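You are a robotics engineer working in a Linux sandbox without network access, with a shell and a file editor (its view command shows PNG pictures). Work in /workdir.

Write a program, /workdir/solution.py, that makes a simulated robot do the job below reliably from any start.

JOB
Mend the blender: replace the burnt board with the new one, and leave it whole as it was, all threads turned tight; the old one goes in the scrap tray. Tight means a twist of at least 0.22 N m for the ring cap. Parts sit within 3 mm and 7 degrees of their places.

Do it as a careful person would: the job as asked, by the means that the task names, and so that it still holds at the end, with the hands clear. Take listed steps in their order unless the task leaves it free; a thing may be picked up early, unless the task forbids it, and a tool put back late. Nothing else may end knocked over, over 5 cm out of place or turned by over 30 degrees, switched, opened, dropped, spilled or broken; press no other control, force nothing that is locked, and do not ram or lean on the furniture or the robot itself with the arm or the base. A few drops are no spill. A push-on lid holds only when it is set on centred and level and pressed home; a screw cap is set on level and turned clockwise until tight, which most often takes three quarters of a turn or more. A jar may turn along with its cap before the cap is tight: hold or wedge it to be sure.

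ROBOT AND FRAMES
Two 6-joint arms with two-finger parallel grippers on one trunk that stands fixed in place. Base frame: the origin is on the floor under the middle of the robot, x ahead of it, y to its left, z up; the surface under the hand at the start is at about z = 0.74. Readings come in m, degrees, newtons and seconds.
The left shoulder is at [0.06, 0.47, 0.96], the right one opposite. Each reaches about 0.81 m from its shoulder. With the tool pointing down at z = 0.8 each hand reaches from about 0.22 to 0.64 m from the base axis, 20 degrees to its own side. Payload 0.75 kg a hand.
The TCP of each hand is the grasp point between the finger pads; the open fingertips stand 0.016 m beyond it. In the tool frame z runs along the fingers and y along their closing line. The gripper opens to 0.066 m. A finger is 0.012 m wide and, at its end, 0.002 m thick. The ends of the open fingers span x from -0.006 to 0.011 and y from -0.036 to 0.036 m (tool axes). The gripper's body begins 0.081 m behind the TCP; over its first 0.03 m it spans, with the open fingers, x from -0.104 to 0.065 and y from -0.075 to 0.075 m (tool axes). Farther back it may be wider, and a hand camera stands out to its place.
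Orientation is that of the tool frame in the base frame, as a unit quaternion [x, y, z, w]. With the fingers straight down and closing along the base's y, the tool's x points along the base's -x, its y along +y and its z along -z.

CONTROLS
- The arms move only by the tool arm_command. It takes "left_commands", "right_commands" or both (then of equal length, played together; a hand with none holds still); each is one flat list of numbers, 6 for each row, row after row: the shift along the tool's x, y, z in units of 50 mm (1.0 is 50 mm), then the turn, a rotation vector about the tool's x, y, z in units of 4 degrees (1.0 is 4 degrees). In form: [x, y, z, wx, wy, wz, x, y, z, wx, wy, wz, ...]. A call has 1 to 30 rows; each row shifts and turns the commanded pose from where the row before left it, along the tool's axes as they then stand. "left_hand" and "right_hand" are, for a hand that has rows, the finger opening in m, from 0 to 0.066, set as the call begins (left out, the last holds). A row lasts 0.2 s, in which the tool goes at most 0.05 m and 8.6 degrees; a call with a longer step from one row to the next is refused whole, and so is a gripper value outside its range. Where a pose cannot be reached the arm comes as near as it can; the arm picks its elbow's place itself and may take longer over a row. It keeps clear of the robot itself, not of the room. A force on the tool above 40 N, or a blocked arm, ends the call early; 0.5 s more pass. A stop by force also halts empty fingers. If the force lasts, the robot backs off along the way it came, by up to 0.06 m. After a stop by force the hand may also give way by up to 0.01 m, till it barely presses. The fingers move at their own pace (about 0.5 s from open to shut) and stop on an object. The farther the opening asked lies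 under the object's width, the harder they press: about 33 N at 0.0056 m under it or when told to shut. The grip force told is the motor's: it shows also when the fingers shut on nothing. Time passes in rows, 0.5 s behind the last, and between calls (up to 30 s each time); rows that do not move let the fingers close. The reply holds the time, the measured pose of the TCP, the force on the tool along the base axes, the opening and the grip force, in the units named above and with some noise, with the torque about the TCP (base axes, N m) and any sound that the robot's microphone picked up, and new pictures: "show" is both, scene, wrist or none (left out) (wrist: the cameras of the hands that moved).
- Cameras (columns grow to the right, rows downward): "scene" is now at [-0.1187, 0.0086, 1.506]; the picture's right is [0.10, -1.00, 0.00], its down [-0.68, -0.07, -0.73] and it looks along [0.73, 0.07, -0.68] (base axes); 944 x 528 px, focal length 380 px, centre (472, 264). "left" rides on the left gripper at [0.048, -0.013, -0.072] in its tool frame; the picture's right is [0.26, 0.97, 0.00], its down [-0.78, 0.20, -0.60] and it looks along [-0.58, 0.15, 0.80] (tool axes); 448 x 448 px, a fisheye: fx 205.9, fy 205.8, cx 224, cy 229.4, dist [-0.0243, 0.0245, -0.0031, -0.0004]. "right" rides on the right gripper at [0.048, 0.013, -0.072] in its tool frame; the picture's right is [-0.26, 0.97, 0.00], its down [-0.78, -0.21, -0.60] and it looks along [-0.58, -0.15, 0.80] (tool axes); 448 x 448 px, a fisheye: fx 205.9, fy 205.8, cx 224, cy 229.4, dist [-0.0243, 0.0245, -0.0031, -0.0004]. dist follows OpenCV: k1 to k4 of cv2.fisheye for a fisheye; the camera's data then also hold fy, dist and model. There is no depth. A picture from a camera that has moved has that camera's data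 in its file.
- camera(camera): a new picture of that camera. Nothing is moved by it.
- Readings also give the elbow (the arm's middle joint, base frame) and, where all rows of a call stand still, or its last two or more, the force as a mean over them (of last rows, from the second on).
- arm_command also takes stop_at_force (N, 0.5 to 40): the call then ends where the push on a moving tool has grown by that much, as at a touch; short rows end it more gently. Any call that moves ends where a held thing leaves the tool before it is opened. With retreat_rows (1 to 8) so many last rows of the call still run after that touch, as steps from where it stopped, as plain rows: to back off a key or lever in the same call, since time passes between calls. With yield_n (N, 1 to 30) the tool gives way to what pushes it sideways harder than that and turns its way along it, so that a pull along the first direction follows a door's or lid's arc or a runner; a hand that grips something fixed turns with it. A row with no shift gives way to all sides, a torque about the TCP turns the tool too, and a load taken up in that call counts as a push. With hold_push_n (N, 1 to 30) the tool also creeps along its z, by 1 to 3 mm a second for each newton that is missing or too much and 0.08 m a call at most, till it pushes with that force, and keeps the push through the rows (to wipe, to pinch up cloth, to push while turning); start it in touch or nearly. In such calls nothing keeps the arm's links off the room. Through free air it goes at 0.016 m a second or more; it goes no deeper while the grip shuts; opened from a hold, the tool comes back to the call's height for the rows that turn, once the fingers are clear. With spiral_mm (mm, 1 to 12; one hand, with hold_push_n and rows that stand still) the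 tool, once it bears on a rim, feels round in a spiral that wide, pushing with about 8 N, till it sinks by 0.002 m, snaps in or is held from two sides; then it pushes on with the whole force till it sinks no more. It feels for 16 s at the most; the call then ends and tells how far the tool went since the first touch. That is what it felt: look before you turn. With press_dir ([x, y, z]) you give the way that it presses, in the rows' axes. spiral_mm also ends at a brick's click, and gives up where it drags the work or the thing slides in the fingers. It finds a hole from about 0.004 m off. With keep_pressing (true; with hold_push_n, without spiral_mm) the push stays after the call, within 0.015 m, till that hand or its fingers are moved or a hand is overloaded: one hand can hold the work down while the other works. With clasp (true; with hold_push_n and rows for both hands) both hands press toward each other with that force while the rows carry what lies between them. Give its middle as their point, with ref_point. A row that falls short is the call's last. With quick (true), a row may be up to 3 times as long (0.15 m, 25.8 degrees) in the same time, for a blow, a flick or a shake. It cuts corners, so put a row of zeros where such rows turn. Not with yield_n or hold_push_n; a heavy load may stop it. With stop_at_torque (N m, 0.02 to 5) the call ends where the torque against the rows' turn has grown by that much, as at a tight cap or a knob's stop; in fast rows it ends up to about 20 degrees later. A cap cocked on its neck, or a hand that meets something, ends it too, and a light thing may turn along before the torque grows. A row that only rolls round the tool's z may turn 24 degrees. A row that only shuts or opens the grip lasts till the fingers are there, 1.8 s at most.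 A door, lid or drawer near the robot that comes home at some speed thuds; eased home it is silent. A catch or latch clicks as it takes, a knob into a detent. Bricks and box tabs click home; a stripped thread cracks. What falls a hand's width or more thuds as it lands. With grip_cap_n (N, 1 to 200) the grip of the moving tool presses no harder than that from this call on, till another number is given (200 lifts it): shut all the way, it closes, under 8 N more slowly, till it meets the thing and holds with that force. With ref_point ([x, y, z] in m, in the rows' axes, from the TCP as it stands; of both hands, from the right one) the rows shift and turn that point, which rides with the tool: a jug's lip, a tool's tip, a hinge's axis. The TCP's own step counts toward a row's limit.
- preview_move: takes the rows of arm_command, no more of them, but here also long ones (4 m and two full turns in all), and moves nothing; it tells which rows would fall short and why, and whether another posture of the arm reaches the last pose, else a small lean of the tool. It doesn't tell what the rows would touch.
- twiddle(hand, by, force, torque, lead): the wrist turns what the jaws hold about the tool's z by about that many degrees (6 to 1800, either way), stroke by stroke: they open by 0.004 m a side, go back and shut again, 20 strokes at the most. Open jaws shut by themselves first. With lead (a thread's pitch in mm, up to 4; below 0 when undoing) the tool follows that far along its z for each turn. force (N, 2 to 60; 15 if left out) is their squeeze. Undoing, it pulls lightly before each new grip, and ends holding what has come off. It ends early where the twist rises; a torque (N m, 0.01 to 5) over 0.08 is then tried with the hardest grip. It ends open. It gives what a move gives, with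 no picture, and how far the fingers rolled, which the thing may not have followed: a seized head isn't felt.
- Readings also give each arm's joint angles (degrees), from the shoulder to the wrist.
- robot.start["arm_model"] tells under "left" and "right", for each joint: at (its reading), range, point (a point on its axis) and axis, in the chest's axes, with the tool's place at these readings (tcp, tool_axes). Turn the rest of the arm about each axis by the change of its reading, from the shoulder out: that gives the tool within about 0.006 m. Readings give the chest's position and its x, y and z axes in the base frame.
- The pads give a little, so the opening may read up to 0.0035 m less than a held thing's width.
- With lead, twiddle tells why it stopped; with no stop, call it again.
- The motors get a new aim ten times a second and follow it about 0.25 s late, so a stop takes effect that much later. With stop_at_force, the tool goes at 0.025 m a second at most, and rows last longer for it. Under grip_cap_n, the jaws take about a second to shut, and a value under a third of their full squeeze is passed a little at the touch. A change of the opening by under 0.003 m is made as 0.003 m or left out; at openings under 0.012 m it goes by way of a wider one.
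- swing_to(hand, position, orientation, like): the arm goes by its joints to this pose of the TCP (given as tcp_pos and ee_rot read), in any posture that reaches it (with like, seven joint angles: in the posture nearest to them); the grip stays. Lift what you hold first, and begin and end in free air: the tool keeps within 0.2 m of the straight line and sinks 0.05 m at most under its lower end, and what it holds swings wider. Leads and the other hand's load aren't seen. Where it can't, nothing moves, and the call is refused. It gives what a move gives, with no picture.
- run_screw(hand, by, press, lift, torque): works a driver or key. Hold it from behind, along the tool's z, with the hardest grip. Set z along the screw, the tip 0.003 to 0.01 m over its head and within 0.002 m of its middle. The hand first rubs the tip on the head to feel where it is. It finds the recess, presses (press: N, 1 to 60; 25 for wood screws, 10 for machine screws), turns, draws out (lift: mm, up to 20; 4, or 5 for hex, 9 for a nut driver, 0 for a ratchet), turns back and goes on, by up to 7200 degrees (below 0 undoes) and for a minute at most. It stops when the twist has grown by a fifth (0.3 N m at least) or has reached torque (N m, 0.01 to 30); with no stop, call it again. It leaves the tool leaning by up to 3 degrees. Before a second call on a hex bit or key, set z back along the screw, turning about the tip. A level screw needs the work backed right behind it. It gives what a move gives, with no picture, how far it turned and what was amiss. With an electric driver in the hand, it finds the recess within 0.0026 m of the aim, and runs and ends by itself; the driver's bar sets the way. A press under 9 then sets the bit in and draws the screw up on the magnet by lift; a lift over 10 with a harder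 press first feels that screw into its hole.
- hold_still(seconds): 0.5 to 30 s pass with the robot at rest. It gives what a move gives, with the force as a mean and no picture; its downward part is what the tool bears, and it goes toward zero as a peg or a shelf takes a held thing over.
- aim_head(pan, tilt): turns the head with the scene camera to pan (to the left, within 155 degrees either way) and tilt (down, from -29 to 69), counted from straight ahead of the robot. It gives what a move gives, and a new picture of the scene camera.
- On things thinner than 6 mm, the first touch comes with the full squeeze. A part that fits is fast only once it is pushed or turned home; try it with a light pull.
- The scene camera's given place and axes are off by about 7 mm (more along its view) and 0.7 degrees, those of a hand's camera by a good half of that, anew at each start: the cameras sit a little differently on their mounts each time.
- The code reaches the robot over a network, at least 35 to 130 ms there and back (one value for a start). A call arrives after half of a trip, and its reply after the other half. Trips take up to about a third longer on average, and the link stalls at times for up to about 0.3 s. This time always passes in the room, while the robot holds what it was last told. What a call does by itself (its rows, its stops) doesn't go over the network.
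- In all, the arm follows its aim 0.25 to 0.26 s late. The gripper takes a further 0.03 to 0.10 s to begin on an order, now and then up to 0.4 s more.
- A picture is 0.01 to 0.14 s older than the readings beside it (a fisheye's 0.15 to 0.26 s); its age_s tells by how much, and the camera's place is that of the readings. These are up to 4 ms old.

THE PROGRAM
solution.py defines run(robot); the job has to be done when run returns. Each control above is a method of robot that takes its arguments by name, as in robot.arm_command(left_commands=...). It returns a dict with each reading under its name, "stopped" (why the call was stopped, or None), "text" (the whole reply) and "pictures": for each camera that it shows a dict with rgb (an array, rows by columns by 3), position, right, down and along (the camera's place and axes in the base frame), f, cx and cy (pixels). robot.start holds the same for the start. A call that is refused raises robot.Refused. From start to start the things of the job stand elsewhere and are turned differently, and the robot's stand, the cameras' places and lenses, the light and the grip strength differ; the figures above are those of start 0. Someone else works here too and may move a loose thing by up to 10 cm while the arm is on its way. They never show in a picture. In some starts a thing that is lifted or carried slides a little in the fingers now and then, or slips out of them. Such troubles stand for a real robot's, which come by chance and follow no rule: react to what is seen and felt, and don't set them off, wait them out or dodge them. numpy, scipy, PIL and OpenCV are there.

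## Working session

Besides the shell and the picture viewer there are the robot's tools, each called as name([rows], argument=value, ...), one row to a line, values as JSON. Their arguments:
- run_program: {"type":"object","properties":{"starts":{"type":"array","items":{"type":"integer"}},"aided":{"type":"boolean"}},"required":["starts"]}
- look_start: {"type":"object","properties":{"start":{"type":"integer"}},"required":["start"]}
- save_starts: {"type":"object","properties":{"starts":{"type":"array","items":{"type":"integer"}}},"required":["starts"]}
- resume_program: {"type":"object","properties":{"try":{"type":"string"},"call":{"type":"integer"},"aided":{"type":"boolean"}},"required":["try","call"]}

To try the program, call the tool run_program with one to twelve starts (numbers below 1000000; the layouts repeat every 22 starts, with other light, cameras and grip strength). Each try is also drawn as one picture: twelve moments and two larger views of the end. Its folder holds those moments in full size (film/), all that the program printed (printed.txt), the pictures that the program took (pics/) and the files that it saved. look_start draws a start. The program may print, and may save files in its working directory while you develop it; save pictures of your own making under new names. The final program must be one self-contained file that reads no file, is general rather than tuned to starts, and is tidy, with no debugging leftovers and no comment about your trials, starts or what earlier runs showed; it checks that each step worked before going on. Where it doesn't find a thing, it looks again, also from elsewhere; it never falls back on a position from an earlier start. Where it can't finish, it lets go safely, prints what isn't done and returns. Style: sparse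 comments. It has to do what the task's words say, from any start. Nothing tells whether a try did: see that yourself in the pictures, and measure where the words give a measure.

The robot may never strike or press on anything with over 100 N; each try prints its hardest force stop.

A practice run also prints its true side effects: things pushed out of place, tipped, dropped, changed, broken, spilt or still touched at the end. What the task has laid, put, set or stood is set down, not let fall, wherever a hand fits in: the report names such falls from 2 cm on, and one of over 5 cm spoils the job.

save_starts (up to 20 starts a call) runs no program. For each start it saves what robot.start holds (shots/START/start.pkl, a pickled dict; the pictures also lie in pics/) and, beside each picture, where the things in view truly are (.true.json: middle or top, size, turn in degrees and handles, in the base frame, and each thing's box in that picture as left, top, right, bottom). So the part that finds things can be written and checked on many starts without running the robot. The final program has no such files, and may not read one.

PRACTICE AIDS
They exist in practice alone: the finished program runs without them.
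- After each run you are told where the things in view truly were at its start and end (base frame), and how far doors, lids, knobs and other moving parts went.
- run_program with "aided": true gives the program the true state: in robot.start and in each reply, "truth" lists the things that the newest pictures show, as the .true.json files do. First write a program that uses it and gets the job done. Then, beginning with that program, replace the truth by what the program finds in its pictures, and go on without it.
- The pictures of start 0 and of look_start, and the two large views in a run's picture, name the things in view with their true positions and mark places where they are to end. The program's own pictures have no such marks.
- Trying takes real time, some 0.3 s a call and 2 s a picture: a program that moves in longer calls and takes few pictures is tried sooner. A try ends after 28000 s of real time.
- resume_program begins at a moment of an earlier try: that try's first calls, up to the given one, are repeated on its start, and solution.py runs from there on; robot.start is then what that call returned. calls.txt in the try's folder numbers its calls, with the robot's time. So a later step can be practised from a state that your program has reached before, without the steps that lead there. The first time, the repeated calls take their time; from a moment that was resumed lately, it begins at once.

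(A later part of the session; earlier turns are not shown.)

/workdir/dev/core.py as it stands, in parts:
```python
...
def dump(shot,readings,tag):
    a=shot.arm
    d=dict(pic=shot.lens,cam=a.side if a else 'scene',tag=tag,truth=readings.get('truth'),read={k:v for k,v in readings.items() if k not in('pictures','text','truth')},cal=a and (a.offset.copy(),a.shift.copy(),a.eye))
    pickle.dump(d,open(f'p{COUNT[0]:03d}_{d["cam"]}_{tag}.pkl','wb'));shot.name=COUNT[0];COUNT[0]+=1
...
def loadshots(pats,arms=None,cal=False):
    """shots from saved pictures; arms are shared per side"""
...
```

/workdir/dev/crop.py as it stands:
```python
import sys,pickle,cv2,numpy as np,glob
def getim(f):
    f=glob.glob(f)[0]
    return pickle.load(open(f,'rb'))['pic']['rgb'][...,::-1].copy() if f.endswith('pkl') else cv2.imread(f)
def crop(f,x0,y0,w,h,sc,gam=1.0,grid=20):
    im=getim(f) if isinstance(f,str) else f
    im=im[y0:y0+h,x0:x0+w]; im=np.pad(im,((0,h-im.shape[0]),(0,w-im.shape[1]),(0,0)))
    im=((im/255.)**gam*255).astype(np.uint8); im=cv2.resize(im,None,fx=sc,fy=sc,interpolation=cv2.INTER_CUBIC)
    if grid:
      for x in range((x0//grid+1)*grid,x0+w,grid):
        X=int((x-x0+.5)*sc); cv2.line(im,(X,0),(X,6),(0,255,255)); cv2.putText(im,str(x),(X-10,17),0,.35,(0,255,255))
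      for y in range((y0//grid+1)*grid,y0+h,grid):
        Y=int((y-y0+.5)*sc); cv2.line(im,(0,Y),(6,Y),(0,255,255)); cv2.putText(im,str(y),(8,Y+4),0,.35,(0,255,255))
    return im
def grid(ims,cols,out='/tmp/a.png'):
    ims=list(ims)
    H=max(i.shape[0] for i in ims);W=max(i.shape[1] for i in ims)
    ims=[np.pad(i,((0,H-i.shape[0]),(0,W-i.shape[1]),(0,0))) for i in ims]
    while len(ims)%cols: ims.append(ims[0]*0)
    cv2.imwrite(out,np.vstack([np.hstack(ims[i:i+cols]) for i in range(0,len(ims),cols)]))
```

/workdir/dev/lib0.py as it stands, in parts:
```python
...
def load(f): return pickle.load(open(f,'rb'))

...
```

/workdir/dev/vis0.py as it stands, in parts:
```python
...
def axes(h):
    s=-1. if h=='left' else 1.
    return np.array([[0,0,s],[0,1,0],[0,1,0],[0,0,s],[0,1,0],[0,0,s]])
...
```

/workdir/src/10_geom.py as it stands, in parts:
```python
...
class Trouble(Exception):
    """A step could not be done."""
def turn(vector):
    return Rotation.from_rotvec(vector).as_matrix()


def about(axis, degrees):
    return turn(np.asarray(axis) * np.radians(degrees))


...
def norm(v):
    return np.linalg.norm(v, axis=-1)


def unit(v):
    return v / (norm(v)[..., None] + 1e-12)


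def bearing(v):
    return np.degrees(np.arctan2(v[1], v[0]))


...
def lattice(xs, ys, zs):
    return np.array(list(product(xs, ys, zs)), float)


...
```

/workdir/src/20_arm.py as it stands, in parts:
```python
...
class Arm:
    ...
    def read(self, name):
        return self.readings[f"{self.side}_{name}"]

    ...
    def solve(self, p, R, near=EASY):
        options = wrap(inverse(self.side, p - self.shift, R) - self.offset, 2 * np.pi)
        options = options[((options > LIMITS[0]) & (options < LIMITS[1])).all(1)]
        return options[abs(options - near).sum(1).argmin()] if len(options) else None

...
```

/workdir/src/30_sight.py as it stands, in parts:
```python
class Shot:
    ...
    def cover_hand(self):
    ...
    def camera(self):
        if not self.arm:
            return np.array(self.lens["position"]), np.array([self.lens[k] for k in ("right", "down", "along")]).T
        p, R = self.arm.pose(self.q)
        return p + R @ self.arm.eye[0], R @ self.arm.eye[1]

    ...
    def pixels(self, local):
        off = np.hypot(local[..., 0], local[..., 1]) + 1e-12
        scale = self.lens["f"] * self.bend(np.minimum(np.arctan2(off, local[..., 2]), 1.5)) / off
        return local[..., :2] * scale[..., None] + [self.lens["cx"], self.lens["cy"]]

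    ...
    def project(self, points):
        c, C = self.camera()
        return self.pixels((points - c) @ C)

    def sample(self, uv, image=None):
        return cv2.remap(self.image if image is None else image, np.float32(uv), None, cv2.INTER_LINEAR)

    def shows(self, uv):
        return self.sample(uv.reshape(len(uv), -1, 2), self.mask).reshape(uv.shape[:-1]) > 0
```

```bash
cd /workdir; cat >> src/30_sight.py <<'EOF'
# Colour weights. An outline's rows hold a point, its tangent and the colour that rises toward the tangent's left.
LIGHT, PALE = np.array([0.33, 0.34, 0.33]), np.array([0.5, -1, 0.5])
BLUE, RED, GOLD = np.array([-0.5, -0.5, 1]), np.array([1, -0.5, -0.5]), np.array([1, -0.4, -0.6])


def edge(a, b, colour, count):
    a, b = np.array(a, float), np.array(b, float)
    points = a + (b - a) * ((np.arange(count) + 0.5) / count)[:, None]
    return np.hstack([points, np.tile(np.r_[unit(b - a), colour], (count, 1))])


def oblong(x, y, z, colour, spacing, centre=(0, 0), corner=0.002):
    sides = []
    for s in (1, -1):
        for a, b in (([x / 2, corner - y / 2], [x / 2, y / 2 - corner]), ([x / 2 - corner, y / 2], [corner - x / 2, y / 2])):
            a, b = np.r_[np.multiply(a, s) + centre, z], np.r_[np.multiply(b, s) + centre, z]
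            sides.append(edge(a, b, colour, max(1, round(norm(b - a) / spacing))))
    return np.vstack(sides)


def circle(radius, z, colour, count):
    a = np.linspace(0, 2 * np.pi, count, endpoint=False)
    return np.c_[radius * np.cos(a), radius * np.sin(a), z + 0 * a, -np.sin(a), np.cos(a), 0 * a, np.tile(colour, (count, 1))]


def placed(outline, p, R):
    return np.hstack([outline[:, :3] @ R.T + p, outline[:, 3:6] @ R.T, outline[:, 6:]])


def trace(project, outline):
    """Where an outline lies in a picture, and the normals there."""
    uv = project(outline[:, :3])
    tangent = unit(project(outline[:, :3] + 1e-4 * outline[:, 3:6]) - uv)
    return uv, tangent[:, ::-1] * [1, -1]


def nearest_edges(shot, uv, normal, colour, reach):
    """The picture's edges of the right colour sense near the given points, and their strengths."""
    steps = np.arange(-reach - 1.5, reach + 1.6, 0.5)
    line = uv[:, None] + steps[:, None] * normal[:, None]
    profile = sum(shot.sample(line + k * normal[:, None, ::-1] * [1, -1]) for k in (-1, 0, 1)) / 3
    profile = np.einsum("ijk,ik->ij", profile, colour)
    slope, steps = profile[:, 3:] - profile[:, :-3], steps[:-3] + 0.75
    before, middle, after = slope[:, :-2], slope[:, 1:-1], slope[:, 2:]
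    worth = ((middle > before) & (middle >= after)) * middle.clip(0)**0.5 * np.exp(-(steps[1:-1] / reach)**2)
    best = np.arange(len(uv)), worth.argmax(1)
    a, b, c = before[best], middle[best], after[best]
    offset = steps[1:-1][best[1]] + 0.25 * (a - c) / np.minimum(a - 2 * b + c, -1e-6)
    return uv + offset.clip(-reach - 1, reach + 1)[:, None] * normal, b * (worth.max(1) > 0)


EOF
cat > src/40_calib.py <<'EOF'
def finger_outline(width):
    """The edges of the fingertips that a hand camera sees, in tool axes."""
    a, b, dark = np.array([0.0086, width / 2, 0.0163]), np.array([-0.0013, width / 2, 0.0163]), [0.5, -1, 0]
    inner, outer, c = np.array([-0.345, 0.093, -1]), np.array([0.203, 0.436, -1]), a + EY * 0.0016
    one = np.vstack([edge(a - EX * 0.0012, b + EX * 0.0012, dark, 6), edge(b + inner * 0.002, b + inner * 0.03, dark, 9),
                     edge(c + outer * 0.022, c + outer * 0.002, dark, 9)])
    return np.vstack([one, one * [1, -1, 1, -1, 1, -1, 1, 1, 1]])


def find_fingers(arm, shots):
    """Shifts the hand camera to where the fingers appear as they do in the pictures."""
    shifts = lattice(*[np.arange(-0.01, 0.0101, step) for step in (0.001, 0.001, 0.002)])
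    score = np.zeros(len(shifts))
    for shot in shots:
        outline = finger_outline(shot.width)
        _, normal = trace(lambda P: shot.pixels((P - arm.eye[0]) @ arm.eye[1]), outline)
        uv = shot.pixels((outline[:, :3] - arm.eye[0] - shifts[:, None]) @ arm.eye[1])
        dark = cv2.GaussianBlur(shot.image @ np.float32(outline[0, 6:]), (0, 0), 1.2)
        score += np.tanh((shot.sample(uv + 2 * normal, dark) - shot.sample(uv - 2 * normal, dark)) / 20).mean(1)
    arm.eye = arm.eye[0] + shifts[score.argmax()], arm.eye[1]


def matched_rays(shots):
    """Features seen in two pictures: the pictures' numbers and the rays in camera axes."""
    sift, found, pairs, rays = cv2.SIFT_create(contrastThreshold=0.012, nOctaveLayers=4), [], [], []
    for shot in shots:
        keys, marks = sift.detectAndCompute(cv2.cvtColor(shot.lens["rgb"], cv2.COLOR_RGB2GRAY), shot.mask)
        found.append((np.array([key.pt for key in keys]) - 0.25, np.sqrt(marks / marks.sum(1, keepdims=True))))
    for i, j in combinations(range(len(shots)), 2):
        alike = found[i][1] @ found[j][1].T
        other, (second, best) = alike.argmax(1), np.partition(alike, -2, axis=1)[:, -2:].T
        good = (alike.argmax(0)[other] == np.arange(len(other))) & (1 - best < 0.6 * (1 - second))
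        good &= norm(found[i][0] - found[j][0][other]) > 6
        if good.sum() >= 6:
            pairs += [(i, j)] * good.sum()
            rays.append(np.stack([shots[i].rays(found[i][0][good]), shots[j].rays(found[j][0][other[good]])], 1))
    if len(pairs) < 200:
        raise Trouble("the hand camera sees too little to calibrate the arm")
    return np.array(pairs), np.vstack(rays)


def calibrate(arm, shots):
    """Fits joint offsets and camera mount so that the pictures agree; returns points seen in them."""
    find_fingers(arm, shots[:8])
    pairs, rays = matched_rays(shots)
    outlines = [finger_outline(shot.width) for shot in shots]
    eye, spread = arm.eye, np.r_[0.02, 0.02, 0.07, 0.07, 0.07, [0.003] * 3, [0.008] * 3, 0.3]

    def sightlines():
        c, C = map(np.array, zip(*[shot.camera() for shot in shots]))
        return c[pairs], np.einsum("nkij,nkj->nki", C[pairs], rays)

    def in_hand(P):
        return shots[0].pixels((P - arm.eye[0]) @ arm.eye[1])

    def misfit(x):
        arm.offset[1:], arm.eye = x[:5], (eye[0] + x[5:8], turn(x[8:11]) @ eye[1])
        c, w = sightlines()
        across = np.cross((c[:, 0] - c[:, 1])[:, None], w)
        gaps = (across[:, 0] * w[:, 1]).sum(1) / norm(norm(across)) * shots[0].lens["f"]
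        return np.r_[gaps, ((in_hand(points) - seen) * normals).sum(1) + x[11], 0.5 * x / spread]

    x = np.r_[arm.offset[1:], np.zeros(7)]
    for scale in (6, 2, 0.8, 0.5):
        rows = []
        for shot, outline in zip(shots, outlines):
            uv, normal = trace(in_hand, outline)
            uv, strength = nearest_edges(shot, uv, normal, outline[:, 6:], min(scale + 1.5, 4))
            rows.append(np.hstack([outline[:, :3], uv, normal])[strength > 8])
        points, seen, normals = np.hsplit(np.vstack(rows), [3, 5])
        x = least_squares(misfit, x, loss="cauchy", f_scale=scale, x_scale=spread, max_nfev=25).x
        gaps = abs(misfit(x)[:len(pairs)])
    if np.median(gaps) > 1.5:
        raise Trouble(f"the {arm.side} arm could not be calibrated")
    c, w = sightlines()
    normal = np.cross(w[:, 0], w[:, 1])
    depth = (np.cross((c[:, 1] - c[:, 0])[:, None], w[:, ::-1]) * normal[:, None]).sum(2) / norm(normal)[:, None]**2
    sure = (gaps < 1) & (norm(normal) > 0.25) & (depth.min(1) > 0.05) & (depth.max(1) < 0.7)
    cloud = (c + w * depth[..., None]).mean(1)[sure]
    level = TABLE
    for band in (0.03, 0.01, 0.004):
        level = np.median(np.r_[level, cloud[abs(cloud[:, 2] - level) < band, 2]])
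    arm.shift[2] += TABLE - level
    arm.report = len(pairs), np.median(gaps), (abs(cloud[:, 2] - level) < 0.004).sum(), x
    return cloud + EZ * (TABLE - level)


EOF
cat > dev/t_cal.py <<'EOF'
import sys; sys.path.insert(0,'/workdir/dev')
from core import *
for run in sys.argv[1:]:
  for h in('left','right'):
    for sel in('all','even','odd','high'):
        S=loadshots(f'runs/{run}/p*_{h}_*');S={'all':S,'even':S[0::4]+S[1::4],'odd':S[2::4]+S[3::4],'high':[s for s in S if 'high' in s.name]}[sel];a=S[0].arm;e0=a.eye;t=time.time()
        try: c=calibrate(a,S)
        except Trouble as e: print(e);continue
        n,g,nt,x=a.report;T=c[abs(c[:,2]-TABLE)<.006];pl=np.linalg.lstsq(np.c_[T[:,:2],T[:,0]*0+1],T[:,2])[0]
        print(run[4:],h,sel,len(S),n,'%.2f'%g,nt,np.degrees(a.offset[1:]).round(2),((a.eye[0]-e0[0])*1e3).round(1),np.degrees(x[8:11]).round(2),'b%.2f'%x[11],'z%.1f'%(a.shift[2]*1e3),np.degrees(pl[:2]).round(2),'%.0fs'%(time.time()-t))
EOF
python3 dev/t_cal.py 030_start0 030_start4 030_start7 030_start17
```

```text
start0 left all 20 4153 0.54 513 [-0.   -0.57  0.88 -0.27 -2.65] [-3.   2.7 -1.7] [ 0.07 -0.06 -0.31] b0.03 z-1.9 [ 0.12 -0.22] 3s
start0 left even 10 848 0.55 81 [-0.46 -0.42  0.92 -0.42 -2.74] [-2.9  2.8 -1.8] [ 0.09 -0.08 -0.3 ] b0.09 z-4.3 [ 0.36 -0.16] 2s
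start0 left odd 10 1285 0.32 176 [-0.22 -0.24  0.85 -0.28 -2.46] [-3.   2.8 -1.7] [ 0.09 -0.06 -0.3 ] b0.05 z-2.9 [ 0.12 -0.18] 1s
start0 left high 12 2146 0.35 244 [ 0.05 -0.44  0.87 -0.41 -2.65] [-3.   2.7 -1.7] [ 0.07 -0.06 -0.3 ] b0.04 z-0.8 [ 0.1  -0.29] 2s
start0 right all 16 2894 0.42 337 [-0.22 -0.06 -0.42 -1.99  2.03] [2.6 1.8 1.8] [-0.19 -0.05  0.16] b-0.11 z-0.4 [0.27 0.01] 2s
start0 right even 8 733 0.24 52 [-0.31  0.02 -0.4  -2.06  2.03] [2.6 1.8 1.8] [-0.2  -0.06  0.16] b-0.12 z-0.6 [0.12 0.14] 1s
start0 right odd 8 609 0.60 89 [ 0.48 -0.23 -0.57 -2.06  2.05] [2.6 1.7 1.8] [-0.22 -0.05  0.12] b-0.12 z2.4 [-0.06 -0.45] 2s
start0 right high 12 2258 0.33 203 [-0.25 -0.02 -0.42 -2.02  2.04] [2.6 1.8 1.8] [-0.18 -0.05  0.17] b-0.09 z-1.0 [0.3 0. ] 2s
start4 left all 19 2669 1.47 86 [ 0.41 -0.08 -0.58 -1.45  0.96] [ 0.4 -0.5 -5.5] [ 0.08 -0.12 -0.02] b0.04 z-2.2 [ 0.81 -0.6 ] 3s
start4 left even 10 646 0.98 25 [ 0.38  0.11 -0.63 -1.54  0.93] [ 0.5 -0.5 -5.6] [ 0.12 -0.16  0.  ] b0.07 z-2.3 [ 1.37 -0.45] 2s
start4 left odd 9 612 0.54 24 [ 0.82 -0.12 -0.57 -1.64  0.96] [ 0.3 -0.5 -5.6] [ 0.08 -0.06 -0.02] b0.03 z5.1 [-0.32 -0.42] 2s
start4 left high 12 1740 0.48 51 [ 0.31 -0.03 -0.58 -1.49  0.98] [ 0.4 -0.5 -5.4] [ 0.08 -0.12 -0.01] b0.01 z-2.5 [ 0.83 -0.65] 3s
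start4 right all 23 3290 1.41 207 [ 0.01  0.19  2.56 -1.67  1.26] [ 4.1 -1.4  6.2] [-0.5  -0.16  0.33] b0.07 z1.2 [0.11 0.01] 4s
start4 right even 12 846 0.86 60 [-0.37  0.41  2.54 -1.62  1.35] [ 4.2 -1.4  6.2] [-0.51 -0.19  0.3 ] b0.07 z-0.2 [0.23 0.22] 2s
the right arm could not be calibrated
start4 right high 12 1517 0.52 73 [-0.15  0.32  2.59 -1.77  1.26] [ 4.1 -1.4  6.2] [-0.5  -0.15  0.32] b0.08 z1.0 [-0.05  0.04] 2s
start7 left all 18 3344 0.91 228 [-0.96  0.15  1.25  1.13  1.94] [-10.4  -1.7   8.8] [-0.52  0.32  0.19] b0.13 z-6.2 [ 0.42 -0.13] 3s
the left arm could not be calibrated
start7 left odd 8 697 0.33 60 [-0.76 -0.1   1.12  1.3   1.92] [-10.4  -1.8   8.8] [-0.57  0.34  0.16] b0.12 z-6.2 [ 0.76 -0.31] 1s
start7 left high 12 2135 0.45 142 [-1.05  0.28  1.24  1.04  1.94] [-10.4  -1.7   8.8] [-0.52  0.33  0.2 ] b0.11 z-6.3 [ 0.34 -0.2 ] 2s
the right arm could not be calibrated
start7 right even 10 738 0.97 37 [ 0.38 -0.13  4.91 -1.08 -0.56] [-3.5  3.8  3.3] [ 0.3  -0.57 -0.23] b0.24 z3.4 [-0.14 -0.4 ] 2s
the right arm could not be calibrated
start7 right high 12 1972 0.71 80 [ 0.11 -0.05  4.98 -1.06 -0.57] [-3.6  3.7  3.2] [ 0.27 -0.51 -0.28] b0.24 z3.0 [0.25 0.04] 2s
start17 left all 18 3721 0.65 165 [-0.07  0.03 -4.02 -4.11 -8.13] [-0.2 -1.4 -5. ] [-0.23 -0.08  0.14] b0.02 z-0.6 [-0.13 -0.35] 3s
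start17 left even 10 978 0.73 42 [-0.25  0.01 -3.98 -4.1  -8.2 ] [-0.2 -1.4 -4.9] [-0.25 -0.07  0.14] b-0.00 z-2.7 [ 0.41 -0.25] 2s
start17 left odd 8 727 0.46 44 [-0.06 -0.11 -4.19 -3.94 -8.03] [-0.2 -1.4 -4.9] [-0.23 -0.06  0.12] b-0.01 z0.3 [-0.27 -0.34] 2s
start17 left high 12 2272 0.47 98 [-0.02  0.07 -4.05 -4.15 -8.12] [-0.1 -1.4 -5. ] [-0.22 -0.08  0.15] b0.03 z-0.9 [-0.15 -0.32] 2s
start17 right all 13 2196 0.58 72 [ 0.07 -0.05  0.43  2.1  -0.91] [ 5.8  2.  -0.4] [-0.35 -0.08 -0.32] b0.19 z-2.0 [0.31 0.17] 3s
start17 right even 7 583 0.35 11 [-0.16  0.27  0.36  2.   -0.8 ] [ 5.9  2.1 -0.4] [-0.35 -0.13 -0.3 ] b0.21 z-1.0 [ 0.76 -0.17] 1s
start17 right odd 6 364 1.01 19 [ 1.05 -1.33  0.46  2.92 -1.31] [ 5.8  1.8 -0.4] [-0.43 -0.04 -0.41] b0.16 z0.1 [-0.21  0.34] 1s
start17 right high 12 2062 0.51 70 [ 0.07 -0.04  0.44  2.08 -0.92] [ 5.8  2.  -0.3] [-0.35 -0.08 -0.32] b0.17 z-1.7 [0.23 0.12] 2s
```

```bash
cd /workdir; python3 - <<'EOF'
import re
s=open('src/40_calib.py').read()
i=s.index('def calibrate(');s=s[:i]+'''def calibrate(arm, shots):
    """Fits joint offsets and camera mount so that the pictures agree; returns points seen in them."""
    find_fingers(arm, shots[:8])
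    pairs, rays = matched_rays(shots)
    outlines = [finger_outline(shot.width) for shot in shots]
    eye, spread = arm.eye, np.r_[0.012, 0.012, 0.07, 0.07, 0.07, [0.003] * 3, [0.008] * 3, 0.3, 0.01]

    def crossings():
        """By how many pixels matched rays miss each other, where they meet, and whether that is well defined."""
        c, C = map(np.array, zip(*[shot.camera() for shot in shots]))
        c, w = c[pairs], np.einsum("nkij,nkj->nki", C[pairs], rays)
        across, normal = np.cross((c[:, 1] - c[:, 0])[:, None], w), np.cross(w[:, 0], w[:, 1])
        depth = (across[:, ::-1] * normal[:, None]).sum(2) / norm(normal)[:, None]**2
        return ((across[:, 0] * w[:, 1]).sum(1) / norm(norm(across)) * shots[0].lens["f"],
                (c + w * depth[..., None]).mean(1), (norm(normal) > 0.25) & (depth.min(1) > 0.05) & (depth.max(1) < 0.6))

    def in_hand(points):
        return shots[0].pixels((points - arm.eye[0]) @ arm.eye[1])

    def misfit(x):
        arm.offset[1:], arm.eye, arm.shift[2] = x[:5], (eye[0] + x[5:8], turn(x[8:11]) @ eye[1]), x[12]
        gaps, cloud, _ = crossings()
        return np.r_[gaps, (cloud[on_table, 2] - TABLE) / 0.003, ((in_hand(points) - seen) * normals).sum(1) + x[11],
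                     0.5 * x / spread]

    x, on_table = np.r_[arm.offset[1:], np.zeros(7), arm.shift[2]], []
    for scale, band in ((6, 0), (2, 0.025), (1, 0.008), (0.6, 0.005), (0.5, 0)):
        rows = []
        for shot, outline in zip(shots, outlines):
            uv, normal = trace(in_hand, outline)
            uv, strength = nearest_edges(shot, uv, normal, outline[:, 6:], min(scale + 1.5, 4))
            rows.append(np.hstack([outline[:, :3], uv, normal])[strength > 8])
        points, seen, normals = np.hsplit(np.vstack(rows), [3, 5])
        x = least_squares(misfit, x, loss="cauchy", f_scale=scale, x_scale=spread, max_nfev=25).x
        agree = abs(misfit(x)[:len(pairs)]) < 3 * scale
        pairs, rays = pairs[agree], rays[agree]
        _, cloud, sure = crossings()
        on_table = sure & (abs(cloud[:, 2] - TABLE) < band)
    if len(pairs) < 250:
        raise Trouble(f"the {arm.side} arm could not be calibrated")
    arm.report = len(pairs), np.median(abs(crossings()[0])), (abs(cloud[sure, 2] - TABLE) < 0.004).sum(), x
    return cloud[sure]


'''
s=s.replace("np.arange(-0.01, 0.0101, step) for step in (0.001, 0.001, 0.002)","np.arange(-0.014, 0.0141, step) for step in (0.001, 0.001, 0.002)")
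s=s.replace("""    arm.eye = arm.eye[0] + shifts[score.argmax()], arm.eye[1]
""","""    arm.eye = arm.eye[0] + shifts[score.argmax()], arm.eye[1]
    for shot in shots:
        shot.cover_hand()
""").replace("    for shot in shots:\n        outline = finger_outline","    for shot in shots[:8]:\n        outline = finger_outline").replace("find_fingers(arm, shots[:8])","find_fingers(arm, shots)")
open('src/40_calib.py','w').write(s)
EOF
sed -i "s/for sel in('all','even','odd','high')/for sel in('all','even','high')/" dev/t_cal.py; python3 dev/t_cal.py 030_start0 030_start4 030_start7 030_start17
cat > /tmp/t.py <<'EOF'
import sys; sys.path.insert(0,'/workdir/dev')
from core import *
from crop import grid
A={};S=loadshots(['runs/007_start6/*left_[atd]*','runs/006_start6/p00[1-8]*left*'],A);a=A['left'];calibrate(a,S);print(np.degrees(a.offset),a.shift,a.eye[0])
pickle.dump((a.offset,a.shift,a.eye),open('/tmp/cal6.pkl','wb'))
EOF
python3 /tmp/t.py
```

```text
start0 left all 20 2517 0.22 531 [ 0.17 -0.67  0.87 -0.24 -2.64] [-3.   2.7 -1.8] [ 0.07 -0.08 -0.31] b0.07 z-1.3 [ 0.02 -0.2 ] 5s
start0 left even 10 518 0.24 85 [-0.02 -0.54  0.9  -0.32 -2.73] [-2.9  2.7 -1.9] [ 0.09 -0.08 -0.3 ] b0.11 z-2.4 [ 0.07 -0.19] 2s
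start0 left high 12 1501 0.21 243 [ 0.11 -0.48  0.88 -0.42 -2.67] [-2.9  2.7 -1.9] [ 0.07 -0.09 -0.31] b0.10 z-0.8 [ 0.04 -0.27] 3s
start0 right all 16 2003 0.19 354 [-0.08 -0.11 -0.41 -1.97  2.02] [2.6 1.9 1.7] [-0.19 -0.06  0.18] b-0.06 z-0.2 [0.2  0.05] 3s
start0 right even 8 542 0.15 57 [-0.22 -0.06 -0.39 -1.99  2.01] [2.6 1.8 1.8] [-0.21 -0.06  0.16] b-0.10 z-0.5 [0.1  0.09] 2s
start0 right high 12 1728 0.19 209 [-0.03 -0.1  -0.41 -1.95  2.02] [2.6 1.9 1.7] [-0.18 -0.08  0.19] b-0.03 z-0.5 [0.22 0.05] 3s
start4 left all 19 1306 0.25 92 [ 0.49 -0.08 -0.58 -1.49  0.98] [ 0.4 -0.5 -5.4] [ 0.09 -0.11 -0.  ] b0.02 z-1.8 [ 1.23 -0.53] 4s
start4 left even 10 332 0.23 29 [ 0.52  0.1  -0.6  -1.59  0.93] [ 0.5 -0.5 -5.6] [ 0.11 -0.18 -0.  ] b0.07 z-0.2 [ 1.08 -0.37] 3s
start4 left high 12 1073 0.23 57 [ 0.46 -0.05 -0.58 -1.53  0.98] [ 0.4 -0.5 -5.4] [ 0.09 -0.11  0.  ] b-0.00 z-1.9 [ 1.39 -0.51] 3s
start4 right all 23 1817 0.24 223 [-0.06  0.16  2.58 -1.66  1.24] [ 4.1 -1.4  6.2] [-0.5  -0.17  0.32] b0.07 z0.9 [ 0.02 -0.01] 4s
start4 right even 12 499 0.22 69 [-0.16  0.26  2.54 -1.68  1.3 ] [ 4.2 -1.4  6.2] [-0.48 -0.21  0.32] b0.08 z0.9 [0.22 0.11] 2s
start4 right high 12 1032 0.22 71 [-0.16  0.27  2.6  -1.76  1.24] [ 4.1 -1.4  6.2] [-0.5  -0.16  0.31] b0.08 z1.2 [-0.09 -0.16] 3s
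start7 left all 18 1892 0.27 250 [-0.68  0.08  1.24  1.13  1.95] [-10.4  -1.7   8.8] [-0.52  0.3   0.19] b0.13 z-4.6 [ 0.34 -0.06] 5s
start7 left even 10 398 0.26 52 [-0.29 -0.25  1.33  1.24  1.96] [-10.3  -1.7   8.7] [-0.54  0.29  0.18] b0.15 z-4.0 [ 0.6 -0. ] 2s
start7 left high 12 1492 0.24 144 [-0.8   0.27  1.23  0.99  1.96] [-10.3  -1.7   8.8] [-0.52  0.3   0.2 ] b0.11 z-5.1 [ 0.31 -0.16] 4s
start7 right all 18 1418 0.28 165 [ 0.38 -0.24  4.95 -0.94 -0.56] [-3.5  3.7  3.2] [ 0.28 -0.54 -0.28] b0.27 z1.8 [ 0.02 -0.01] 5s
start7 right even 10 364 0.22 42 [ 0.27 -0.2   4.9  -0.93 -0.55] [-3.5  3.8  3.3] [ 0.3  -0.6  -0.22] b0.26 z2.0 [-0.22 -0.19] 2s
start7 right high 12 1123 0.27 86 [ 0.39 -0.16  4.96 -1.04 -0.56] [-3.5  3.7  3.1] [ 0.27 -0.54 -0.28] b0.27 z3.1 [0.07 0.11] 3s
start17 left all 18 2108 0.24 168 [-0.04 -0.06 -4.03 -4.09 -8.15] [-0.1 -1.4 -5. ] [-0.25 -0.11  0.13] b0.04 z-0.5 [-0.09 -0.27] 4s
start17 left even 10 521 0.25 44 [-0.04 -0.06 -3.98 -4.1  -8.22] [-0.2 -1.4 -4.9] [-0.27 -0.09  0.13] b0.00 z-0.7 [-0.   -0.26] 3s
start17 left high 12 1509 0.25 97 [-0.12  0.03 -4.06 -4.12 -8.14] [-0.1 -1.4 -5.1] [-0.24 -0.1   0.13] b0.06 z-0.5 [-0.23 -0.28] 4s
start17 right all 13 1404 0.20 76 [ 0.12 -0.06  0.43  2.09 -0.9 ] [ 5.8  2.1 -0.3] [-0.35 -0.09 -0.31] b0.18 z-1.7 [0.2  0.19] 4s
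start17 right even 7 398 0.17 15 [-0.16  0.22  0.37  2.06 -0.81] [ 5.9  2.1 -0.4] [-0.35 -0.14 -0.31] b0.20 z-1.5 [ 0.23 -0.17] 2s
start17 right high 12 1373 0.20 73 [ 0.1  -0.05  0.43  2.07 -0.9 ] [ 5.8  2.  -0.3] [-0.35 -0.09 -0.32] b0.16 z-1.7 [0.25 0.21] 3s
[ 0.      1.5722 -0.0473  0.5041  0.0334 -0.6902] [0.     0.     0.0067] [ 0.049  -0.0116 -0.0675]
```

```bash
cd /workdir; cat >> src/30_sight.py <<'EOF'
def search(outline, shots, centre, span, yaws=(0,), step=0.002, count=1):
    """The best places for an upright outline within the span around a point: (score, position, axes)."""
    n, pad = np.int32(np.broadcast_to(span, 2) / step), int(norm(outline[:, :2]).max() / step) + 2
    grid = np.stack(np.meshgrid(*[np.arange(-k - pad, k + pad + 1) * step for k in n], [0], indexing="ij"), -1)[:, :, 0]
    kinds, kind = np.unique(outline[:, [2, 6, 7, 8]].round(4), axis=0, return_inverse=True)
    fields = []
    for height, *colour in kinds:
        total, views = 0, 0.5
        for shot in shots:
            uv = shot.project(grid + centre + EZ * height)
            flat = cv2.GaussianBlur(shot.sample(uv, cv2.blur(shot.image @ np.float32(colour), (2, 2))), (0, 0), 1)
            slope, shown = np.dstack(np.gradient(flat)), shot.shows(uv)[..., None]
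            total, views = total + shown * slope / (norm(slope)[..., None] + 3), views + shown
        fields.append(np.float32(total / views))
    scores = np.zeros((len(yaws), *(2 * n + 1)), np.float32)
    for score, yaw in zip(scores, yaws):
        for row, k in zip(placed(outline, 0, about(EZ, yaw)), kind.ravel()):
            i, j = np.int32((row[:2] / step).round()) + pad
            part = fields[k][i:i + score.shape[0], j:j + score.shape[1]]
            score += part[..., 1] * np.float32(row[3]) - part[..., 0] * np.float32(row[4])
    best, found = scores.max(0) / len(outline), []
    for _ in range(count):
        i, j = np.unravel_index(best.argmax(), best.shape)
        found.append((best[i, j], grid[i + pad, j + pad] + centre, about(EZ, yaws[scores[:, i, j].argmax()])))
        best[max(i - pad, 0):i + pad, max(j - pad, 0):j + pad] = -1
    return found


def refine(outline, shots, p, R, spread, reaches=(5, 3, 2, 2)):
    """Fits an outline's pose, loose by the spread (m and degrees, its own axes); also tells how much of it was seen."""
    spread, x = np.r_[spread[:3], np.radians(spread[3:]), 0.3] + 1e-6, np.zeros(7)

    def pose(x):
        return p + R @ x[:3], R @ turn(x[3:6])

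    def misfit(x):
        points = placed(outline, *pose(x))[:, :3]
        gaps = [((shot.project(points[good]) - uv[good]) * normal[good]).sum(1) for shot, uv, normal, good in seen]
        return np.concatenate(gaps) + x[6]

    for reach in reaches:
        seen, shown = [], 0
        for shot in shots:
            uv, normal = trace(shot.project, placed(outline, *pose(x)))
            found, strength = nearest_edges(shot, uv, normal, outline[:, 6:], reach)
            seen.append((shot, found, normal, shot.shows(uv) & (strength > 4)))
            shown += shot.shows(uv).sum()
        for _ in range(3):
            gaps = misfit(x)
            J = np.array([misfit(x + d) - gaps for d in np.diag(spread * 1e-3)]) * 1e3
            weight = 1 / (1 + (gaps / (0.3 * reach))**2)
            x = x - spread * np.linalg.solve((J * weight) @ J.T + np.eye(7), (J * weight) @ gaps + x / spread)
    return (abs(misfit(x)) < 1).sum() / max(shown, 0.6 * len(outline)), *pose(x)


EOF
cat >> dev/core.py <<'EOF'
def rect(shot,p,R,w,h,step=.0001):
    G=np.stack(np.meshgrid(np.arange(-w/2,w/2,step),np.arange(h/2,-h/2,-step),[0]),-1)[:,:,0]
    im=cv2.remap(shot.lens['rgb'][...,::-1].copy(),np.float32(shot.project(G@R.T+p)),None,cv2.INTER_CUBIC)
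    for k in np.arange(-int(w/.01),int(w/.01)+1)*.005:
        X=int((k+w/2)/step);cv2.line(im,(X,0),(X,8),(0,255,255));cv2.putText(im,'%d'%round(k*1e3),(X-8,20),0,.35,(0,255,255))
    for k in np.arange(-int(h/.01),int(h/.01)+1)*.005:
        Y=int((h/2-k)/step);cv2.line(im,(0,Y),(8,Y),(0,255,255));cv2.putText(im,'%d'%round(k*1e3),(10,Y+4),0,.35,(0,255,255))
    return im
def over(shot,outline,p,R,size=120,px=400,text=''):
    uv=shot.project(placed(outline,p,R)[:,:3]);c=np.median(uv,0);size=max(size,int(np.ptp(uv,axis=0).max()*1.25));size=min(size,440);sc=px/size
    M=np.array([[sc,0,px/2-sc*c[0]],[0,sc,px/2-sc*c[1]]]);im=cv2.warpAffine(shot.lens['rgb'][...,::-1].copy(),M,(px,px),flags=cv2.INTER_CUBIC)
    for u,ok in zip(uv@M[:,:2].T+M[:,2],shot.shows(uv)): cv2.circle(im,tuple(np.int32(np.clip(u,-999,999)*16)),20,(255,0,255) if ok else (255,255,0),-1,cv2.LINE_AA,4)
    cv2.putText(im,text,(3,14),0,.45,(0,255,255));return im
EOF
cat > /tmp/t.py <<'EOF'
import sys; sys.path.insert(0,'/workdir/dev')
from core import *
from crop import grid
A={};S=loadshots(['runs/029_start6/p00[2-6]*','runs/027_start6/p00[12]*'],A);a=A['left'];a.eye=pickle.load(open('/tmp/cal6.pkl','rb'))[2];a.shift[:]=[.0005,0,-.002]
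for s in S: s.cover_hand()
O=np.vstack([oblong(.052,.030,0,-PALE,.004),oblong(.006,.025,0,GOLD,.003,(.022,0),.001)])
f=search(O,S[:2],np.array([.36,.30,.748]),.03,np.arange(0,360,10));print(f)
sc,p,R=refine(O,S[:2],f[0][1],f[0][2],[.003,.003,.003,2,5,8]);print(sc,p,R)
grid([rect(S[1],p,R,.07,.04),over(S[1],O,p,R),rect(S[6],np.array([.48,.32,.757]),about(EZ,90),.08,.055),rect(S[5],np.array([.48,.32,.757]),about(EZ,90),.08,.055)],2)
EOF
python3 /tmp/t.py
```

```text
[(np.float32(0.5244584), array([0.358, 0.302, 0.748]), array([[-0.342 ,  0.9397,  0.    ],
       [-0.9397, -0.342 ,  0.    ],
       [ 0.    ,  0.    ,  1.    ]]))]
0.7962962962962963 [0.3583 0.3002 0.7463] [[-0.3377  0.941  -0.0226]
 [-0.9394 -0.3384 -0.0541]
 [-0.0586  0.003   0.9983]]
```

View /tmp/a.png

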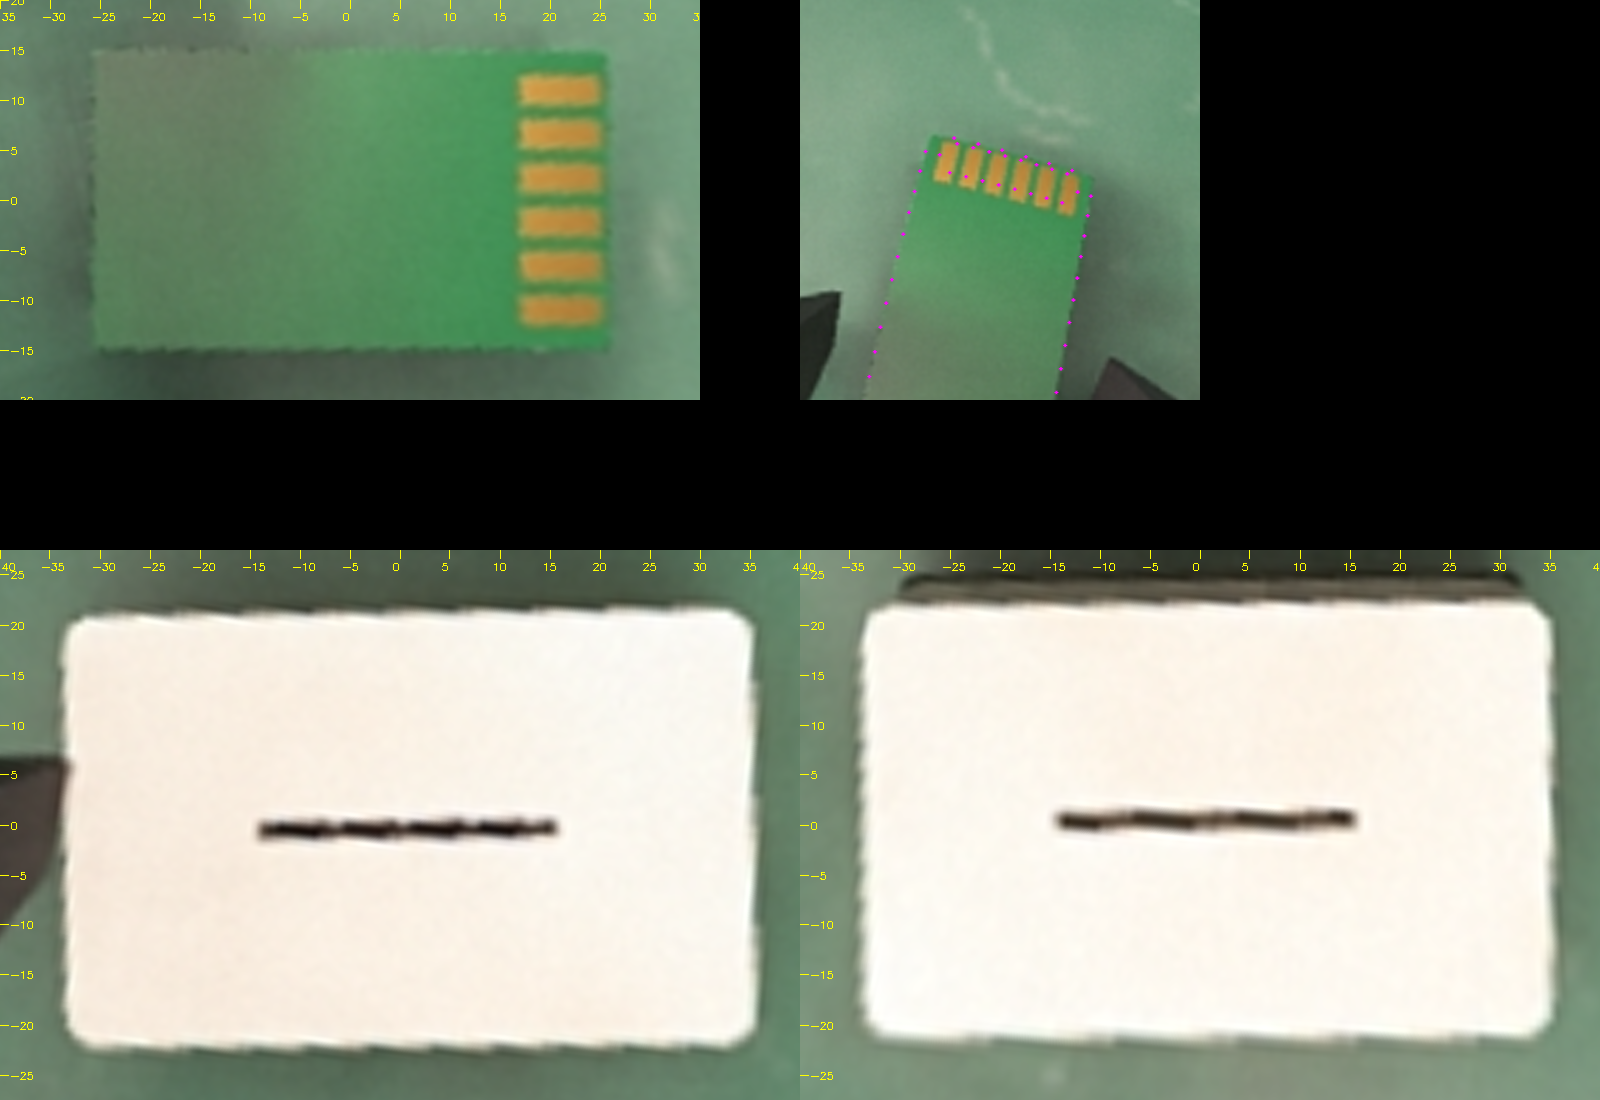

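```bash
cd /workdir; cat > src/35_things.py <<'EOF'
# Outlines of the things. Boards have x toward the contacts and z out of the bare back; round parts count from their top.
GREEN = np.array([-0.3, 0.8, -0.6])
BOARD_EDGES = oblong(0.052, 0.03, 0, GREEN, 0.004)
BOARD_FAR = np.vstack([BOARD_EDGES, oblong(0.008, 0.025, 0, GOLD, 0.0016, (0.0212, 0), 0.001)])
BOARD = np.vstack([BOARD_EDGES] + [oblong(0.008, 0.003, 0, GOLD, 0.003, (0.0212, y), 0.001)
                                   for y in 0.0044 * np.arange(-2.5, 3)])
BLOCK_FAR = oblong(0.044, 0.07, 0, LIGHT + PALE, 0.005, corner=0.004)
BLOCK = np.vstack([BLOCK_FAR, oblong(0.002, 0.0306, 0, -LIGHT, 0.002, corner=0.0007)])
TRAY = oblong(0.12, 0.16, 0, RED, 0.008, corner=0.005)
NEST = np.vstack([oblong(0.067, 0.075, 0, BLUE, 0.006, corner=0.004), oblong(0.067, 0.107, -0.0195, PALE + LIGHT / 2, 0.006)])
KNOB = np.vstack([circle(0.0156, 0, -LIGHT, 32), circle(0.0182, 0, PALE + LIGHT / 2, 24)])
RING = np.vstack([circle(0.025, 0, PALE + LIGHT / 3, 48), circle(0.004, 0, -LIGHT, 8)])
SHELL = np.vstack([circle(0.0245, 0, PALE, 40), circle(0.0213, 0, -LIGHT, 32)])
# Heights of the tops of the things where they belong.
BLOCK_TOP, TRAY_TOP, NEST_TOP, SHELL_TOP, RING_TOP, KNOB_TOP = 0.757, 0.775, 0.7655, 0.941, 0.953, 0.967
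WHOLE = np.vstack([NEST, placed(KNOB, EZ * (KNOB_TOP - NEST_TOP), np.eye(3)),
                   placed(RING[:48:2], EZ * (RING_TOP - NEST_TOP), np.eye(3))])


EOF
cat > dev/t_find.py <<'EOF'
import sys; sys.path.insert(0,'/workdir/dev')
from core import *
from crop import grid
ims=[]
for run in sys.argv[1:]:
  for h in('left','right'):
    S=loadshots(f'runs/{run}/p*_{h}_high*');a=S[0].arm;calibrate(a,S);T={}
    for s in S:
        for t in s.truth:
            if 'centre' in t: T[t['name']]=t
    for name,O,z,yaws,tn in(('blender',WHOLE,NEST_TOP,np.arange(-90,90,10),'top knob'),('block',BLOCK_FAR,BLOCK_TOP,np.arange(-90,90,10),'board block'),('tray',TRAY,TRAY_TOP,np.arange(-90,90,5),'scrap tray'),('board',BOARD_FAR,.747,np.arange(0,360,12),'new board')):
        t=time.time();f=search(O,S,np.array([.5,.1,z]),(.27,.5),yaws,count=3);t1=time.time()
        sc,p,R=refine(O,S,*f[0][1:],[.005,.005,.003,1,1,8])
        print(run[4:],h,name,['%.2f'%x[0] for x in f],'sup %.2f'%sc,p,'%.1f'%bearing(R[:,0]),'err',(p[:2]-T[tn]['centre'][:2]).round(4) if tn in T else '','%.1fs %.1fs'%(t1-t,time.time()-t1))
        if h=='left':
            s=min([s for s in S if s.shows(s.project(p[None]))[0]] or S,key=lambda s:norm(s.camera()[0]-p));ims.append(over(s,O,p,R,60,380,name))
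grid(ims,4)
EOF
python3 dev/t_find.py 030_start0 030_start4 030_start7 030_start17
```

```text
start0 left blender ['0.41', '0.12', '0.12'] sup 0.62 [0.4224 0.0674 0.7644] -0.7 err [ 0.0024 -0.0026] 2.0s 0.2s
start0 left block ['0.88', '0.53', '0.48'] sup 0.99 [0.4832 0.2672 0.7559] -0.3 err [ 0.0032 -0.0028] 0.4s 0.2s
start0 left tray ['0.50', '0.24', '0.20'] sup 0.82 [ 0.459  -0.2285  0.7777] 0.2 err [-0.001   0.0015] 1.1s 0.2s
start0 left board ['0.40', '0.21', '0.20'] sup 0.78 [ 0.5205 -0.0287  0.7467] 125.1 err [ 0.0015 -0.0037] 1.1s 0.2s
start0 right blender ['0.32', '0.13', '0.13'] sup 0.62 [0.4295 0.0676 0.7661] -0.1 err [ 0.0095 -0.0024] 2.1s 0.2s
start0 right block ['0.53', '0.45', '0.45'] sup 0.76 [0.49  0.266 0.758] 0.5 err  0.4s 0.1s
start0 right tray ['0.48', '0.25', '0.22'] sup 0.49 [ 0.4537 -0.2574  0.773 ] -90.1 err [-0.0063 -0.0274] 0.9s 0.2s
start0 right board ['0.59', '0.34', '0.26'] sup 1.00 [ 0.5277 -0.0266  0.748 ] 127.1 err [ 0.0087 -0.0016] 0.9s 0.1s
start4 left blender ['0.28', '0.11', '0.10'] sup 0.53 [0.5255 0.1715 0.7591] 0.1 err [0.0055 0.0015] 2.2s 0.2s
start4 left block ['0.81', '0.44', '0.40'] sup 0.90 [0.6853 0.3468 0.7505] -12.5 err [0.0043 0.0018] 0.5s 0.3s
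start4 left tray ['0.50', '0.21', '0.14'] sup 0.79 [ 0.5617 -0.1226  0.7739] 1.0 err [0.0017 0.0074] 0.9s 0.2s
start4 left board ['0.56', '0.25', '0.18'] sup 0.96 [0.6407 0.3529 0.7485] -21.9 err [0.0037 0.0019] 1.0s 0.2s
start4 right blender ['0.24', '0.14', '0.12'] sup 0.52 [0.5155 0.1792 0.7651] 1.0 err [-0.0045  0.0092] 2.2s 0.2s
start4 right block ['0.69', '0.42', '0.42'] sup 0.92 [0.6756 0.3572 0.7564] -12.5 err  0.4s 0.1s
start4 right tray ['0.47', '0.20', '0.20'] sup 0.52 [ 0.5462 -0.1464  0.7735] -89.2 err [-0.0138 -0.0164] 1.0s 0.2s
start4 right board ['0.18', '0.18', '0.18'] sup 0.56 [ 0.6017 -0.1811  0.7734] 1.8 err [-0.0353 -0.5321] 1.0s 0.2s
start7 left blender ['0.40', '0.12', '0.11'] sup 0.58 [0.416  0.117  0.7627] -0.8 err [-0.004 -0.003] 2.2s 0.2s
start7 left block ['0.86', '0.50', '0.49'] sup 0.99 [0.4773 0.3165 0.7553] -0.5 err [-0.0027 -0.0035] 0.4s 0.2s
start7 left tray ['0.59', '0.21', '0.20'] sup 0.80 [ 0.4528 -0.1778  0.7762] -0.0 err [-0.0072  0.0022] 0.9s 0.1s
start7 left board ['0.54', '0.31', '0.19'] sup 0.88 [0.5303 0.153  0.7477] -90.8 err [-0.0037 -0.004 ] 1.1s 0.2s
start7 right blender ['0.31', '0.16', '0.13'] sup 0.55 [0.4052 0.1319 0.7642] 1.8 err [-0.0148  0.0119] 2.3s 0.2s
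start7 right block ['0.47', '0.44', '0.43'] sup 0.61 [0.4584 0.329  0.7554] 2.0 err [-0.0216  0.009 ] 0.4s 0.1s
start7 right tray ['0.65', '0.21', '0.19'] sup 0.75 [ 0.4584 -0.1639  0.776 ] 2.1 err [-0.0016  0.0161] 0.8s 0.2s
start7 right board ['0.50', '0.28', '0.26'] sup 0.92 [0.5175 0.1715 0.7457] -88.4 err [-0.0165  0.0145] 0.9s 0.2s
start17 left blender ['0.40', '0.13', '0.13'] sup 0.58 [0.3923 0.1295 0.7666] 1.3 err [0.0223 0.0095] 2.1s 0.2s
start17 left block ['0.86', '0.48', '0.45'] sup 0.98 [0.448  0.3308 0.757 ] 1.3 err [0.018  0.0108] 0.5s 0.2s
start17 left tray ['0.57', '0.24', '0.21'] sup 0.91 [ 0.4379 -0.1659  0.7825] 1.3 err [0.0279 0.0141] 0.9s 0.2s
start17 left board ['0.31', '0.18', '0.16'] sup 0.62 [ 0.3897 -0.0054  0.7513] -100.9 err [0.0257 0.0096] 1.0s 0.2s
start17 right blender ['0.23', '0.17', '0.14'] sup 0.67 [0.3626 0.1208 0.7624] 0.2 err [-0.0074  0.0008] 2.1s 0.2s
start17 right block ['0.52', '0.48', '0.43'] sup 0.68 [0.4219 0.3178 0.7552] 0.5 err [-0.0081 -0.0022] 0.4s 0.1s
start17 right tray ['0.73', '0.19', '0.19'] sup 0.59 [ 0.4066 -0.1793  0.7781] 0.2 err [-0.0034  0.0007] 0.8s 0.2s
start17 right board ['0.48', '0.29', '0.24'] sup 0.90 [ 0.3566 -0.0136  0.7447] -100.6 err [-0.0074  0.0014] 1.6s 0.2s
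```

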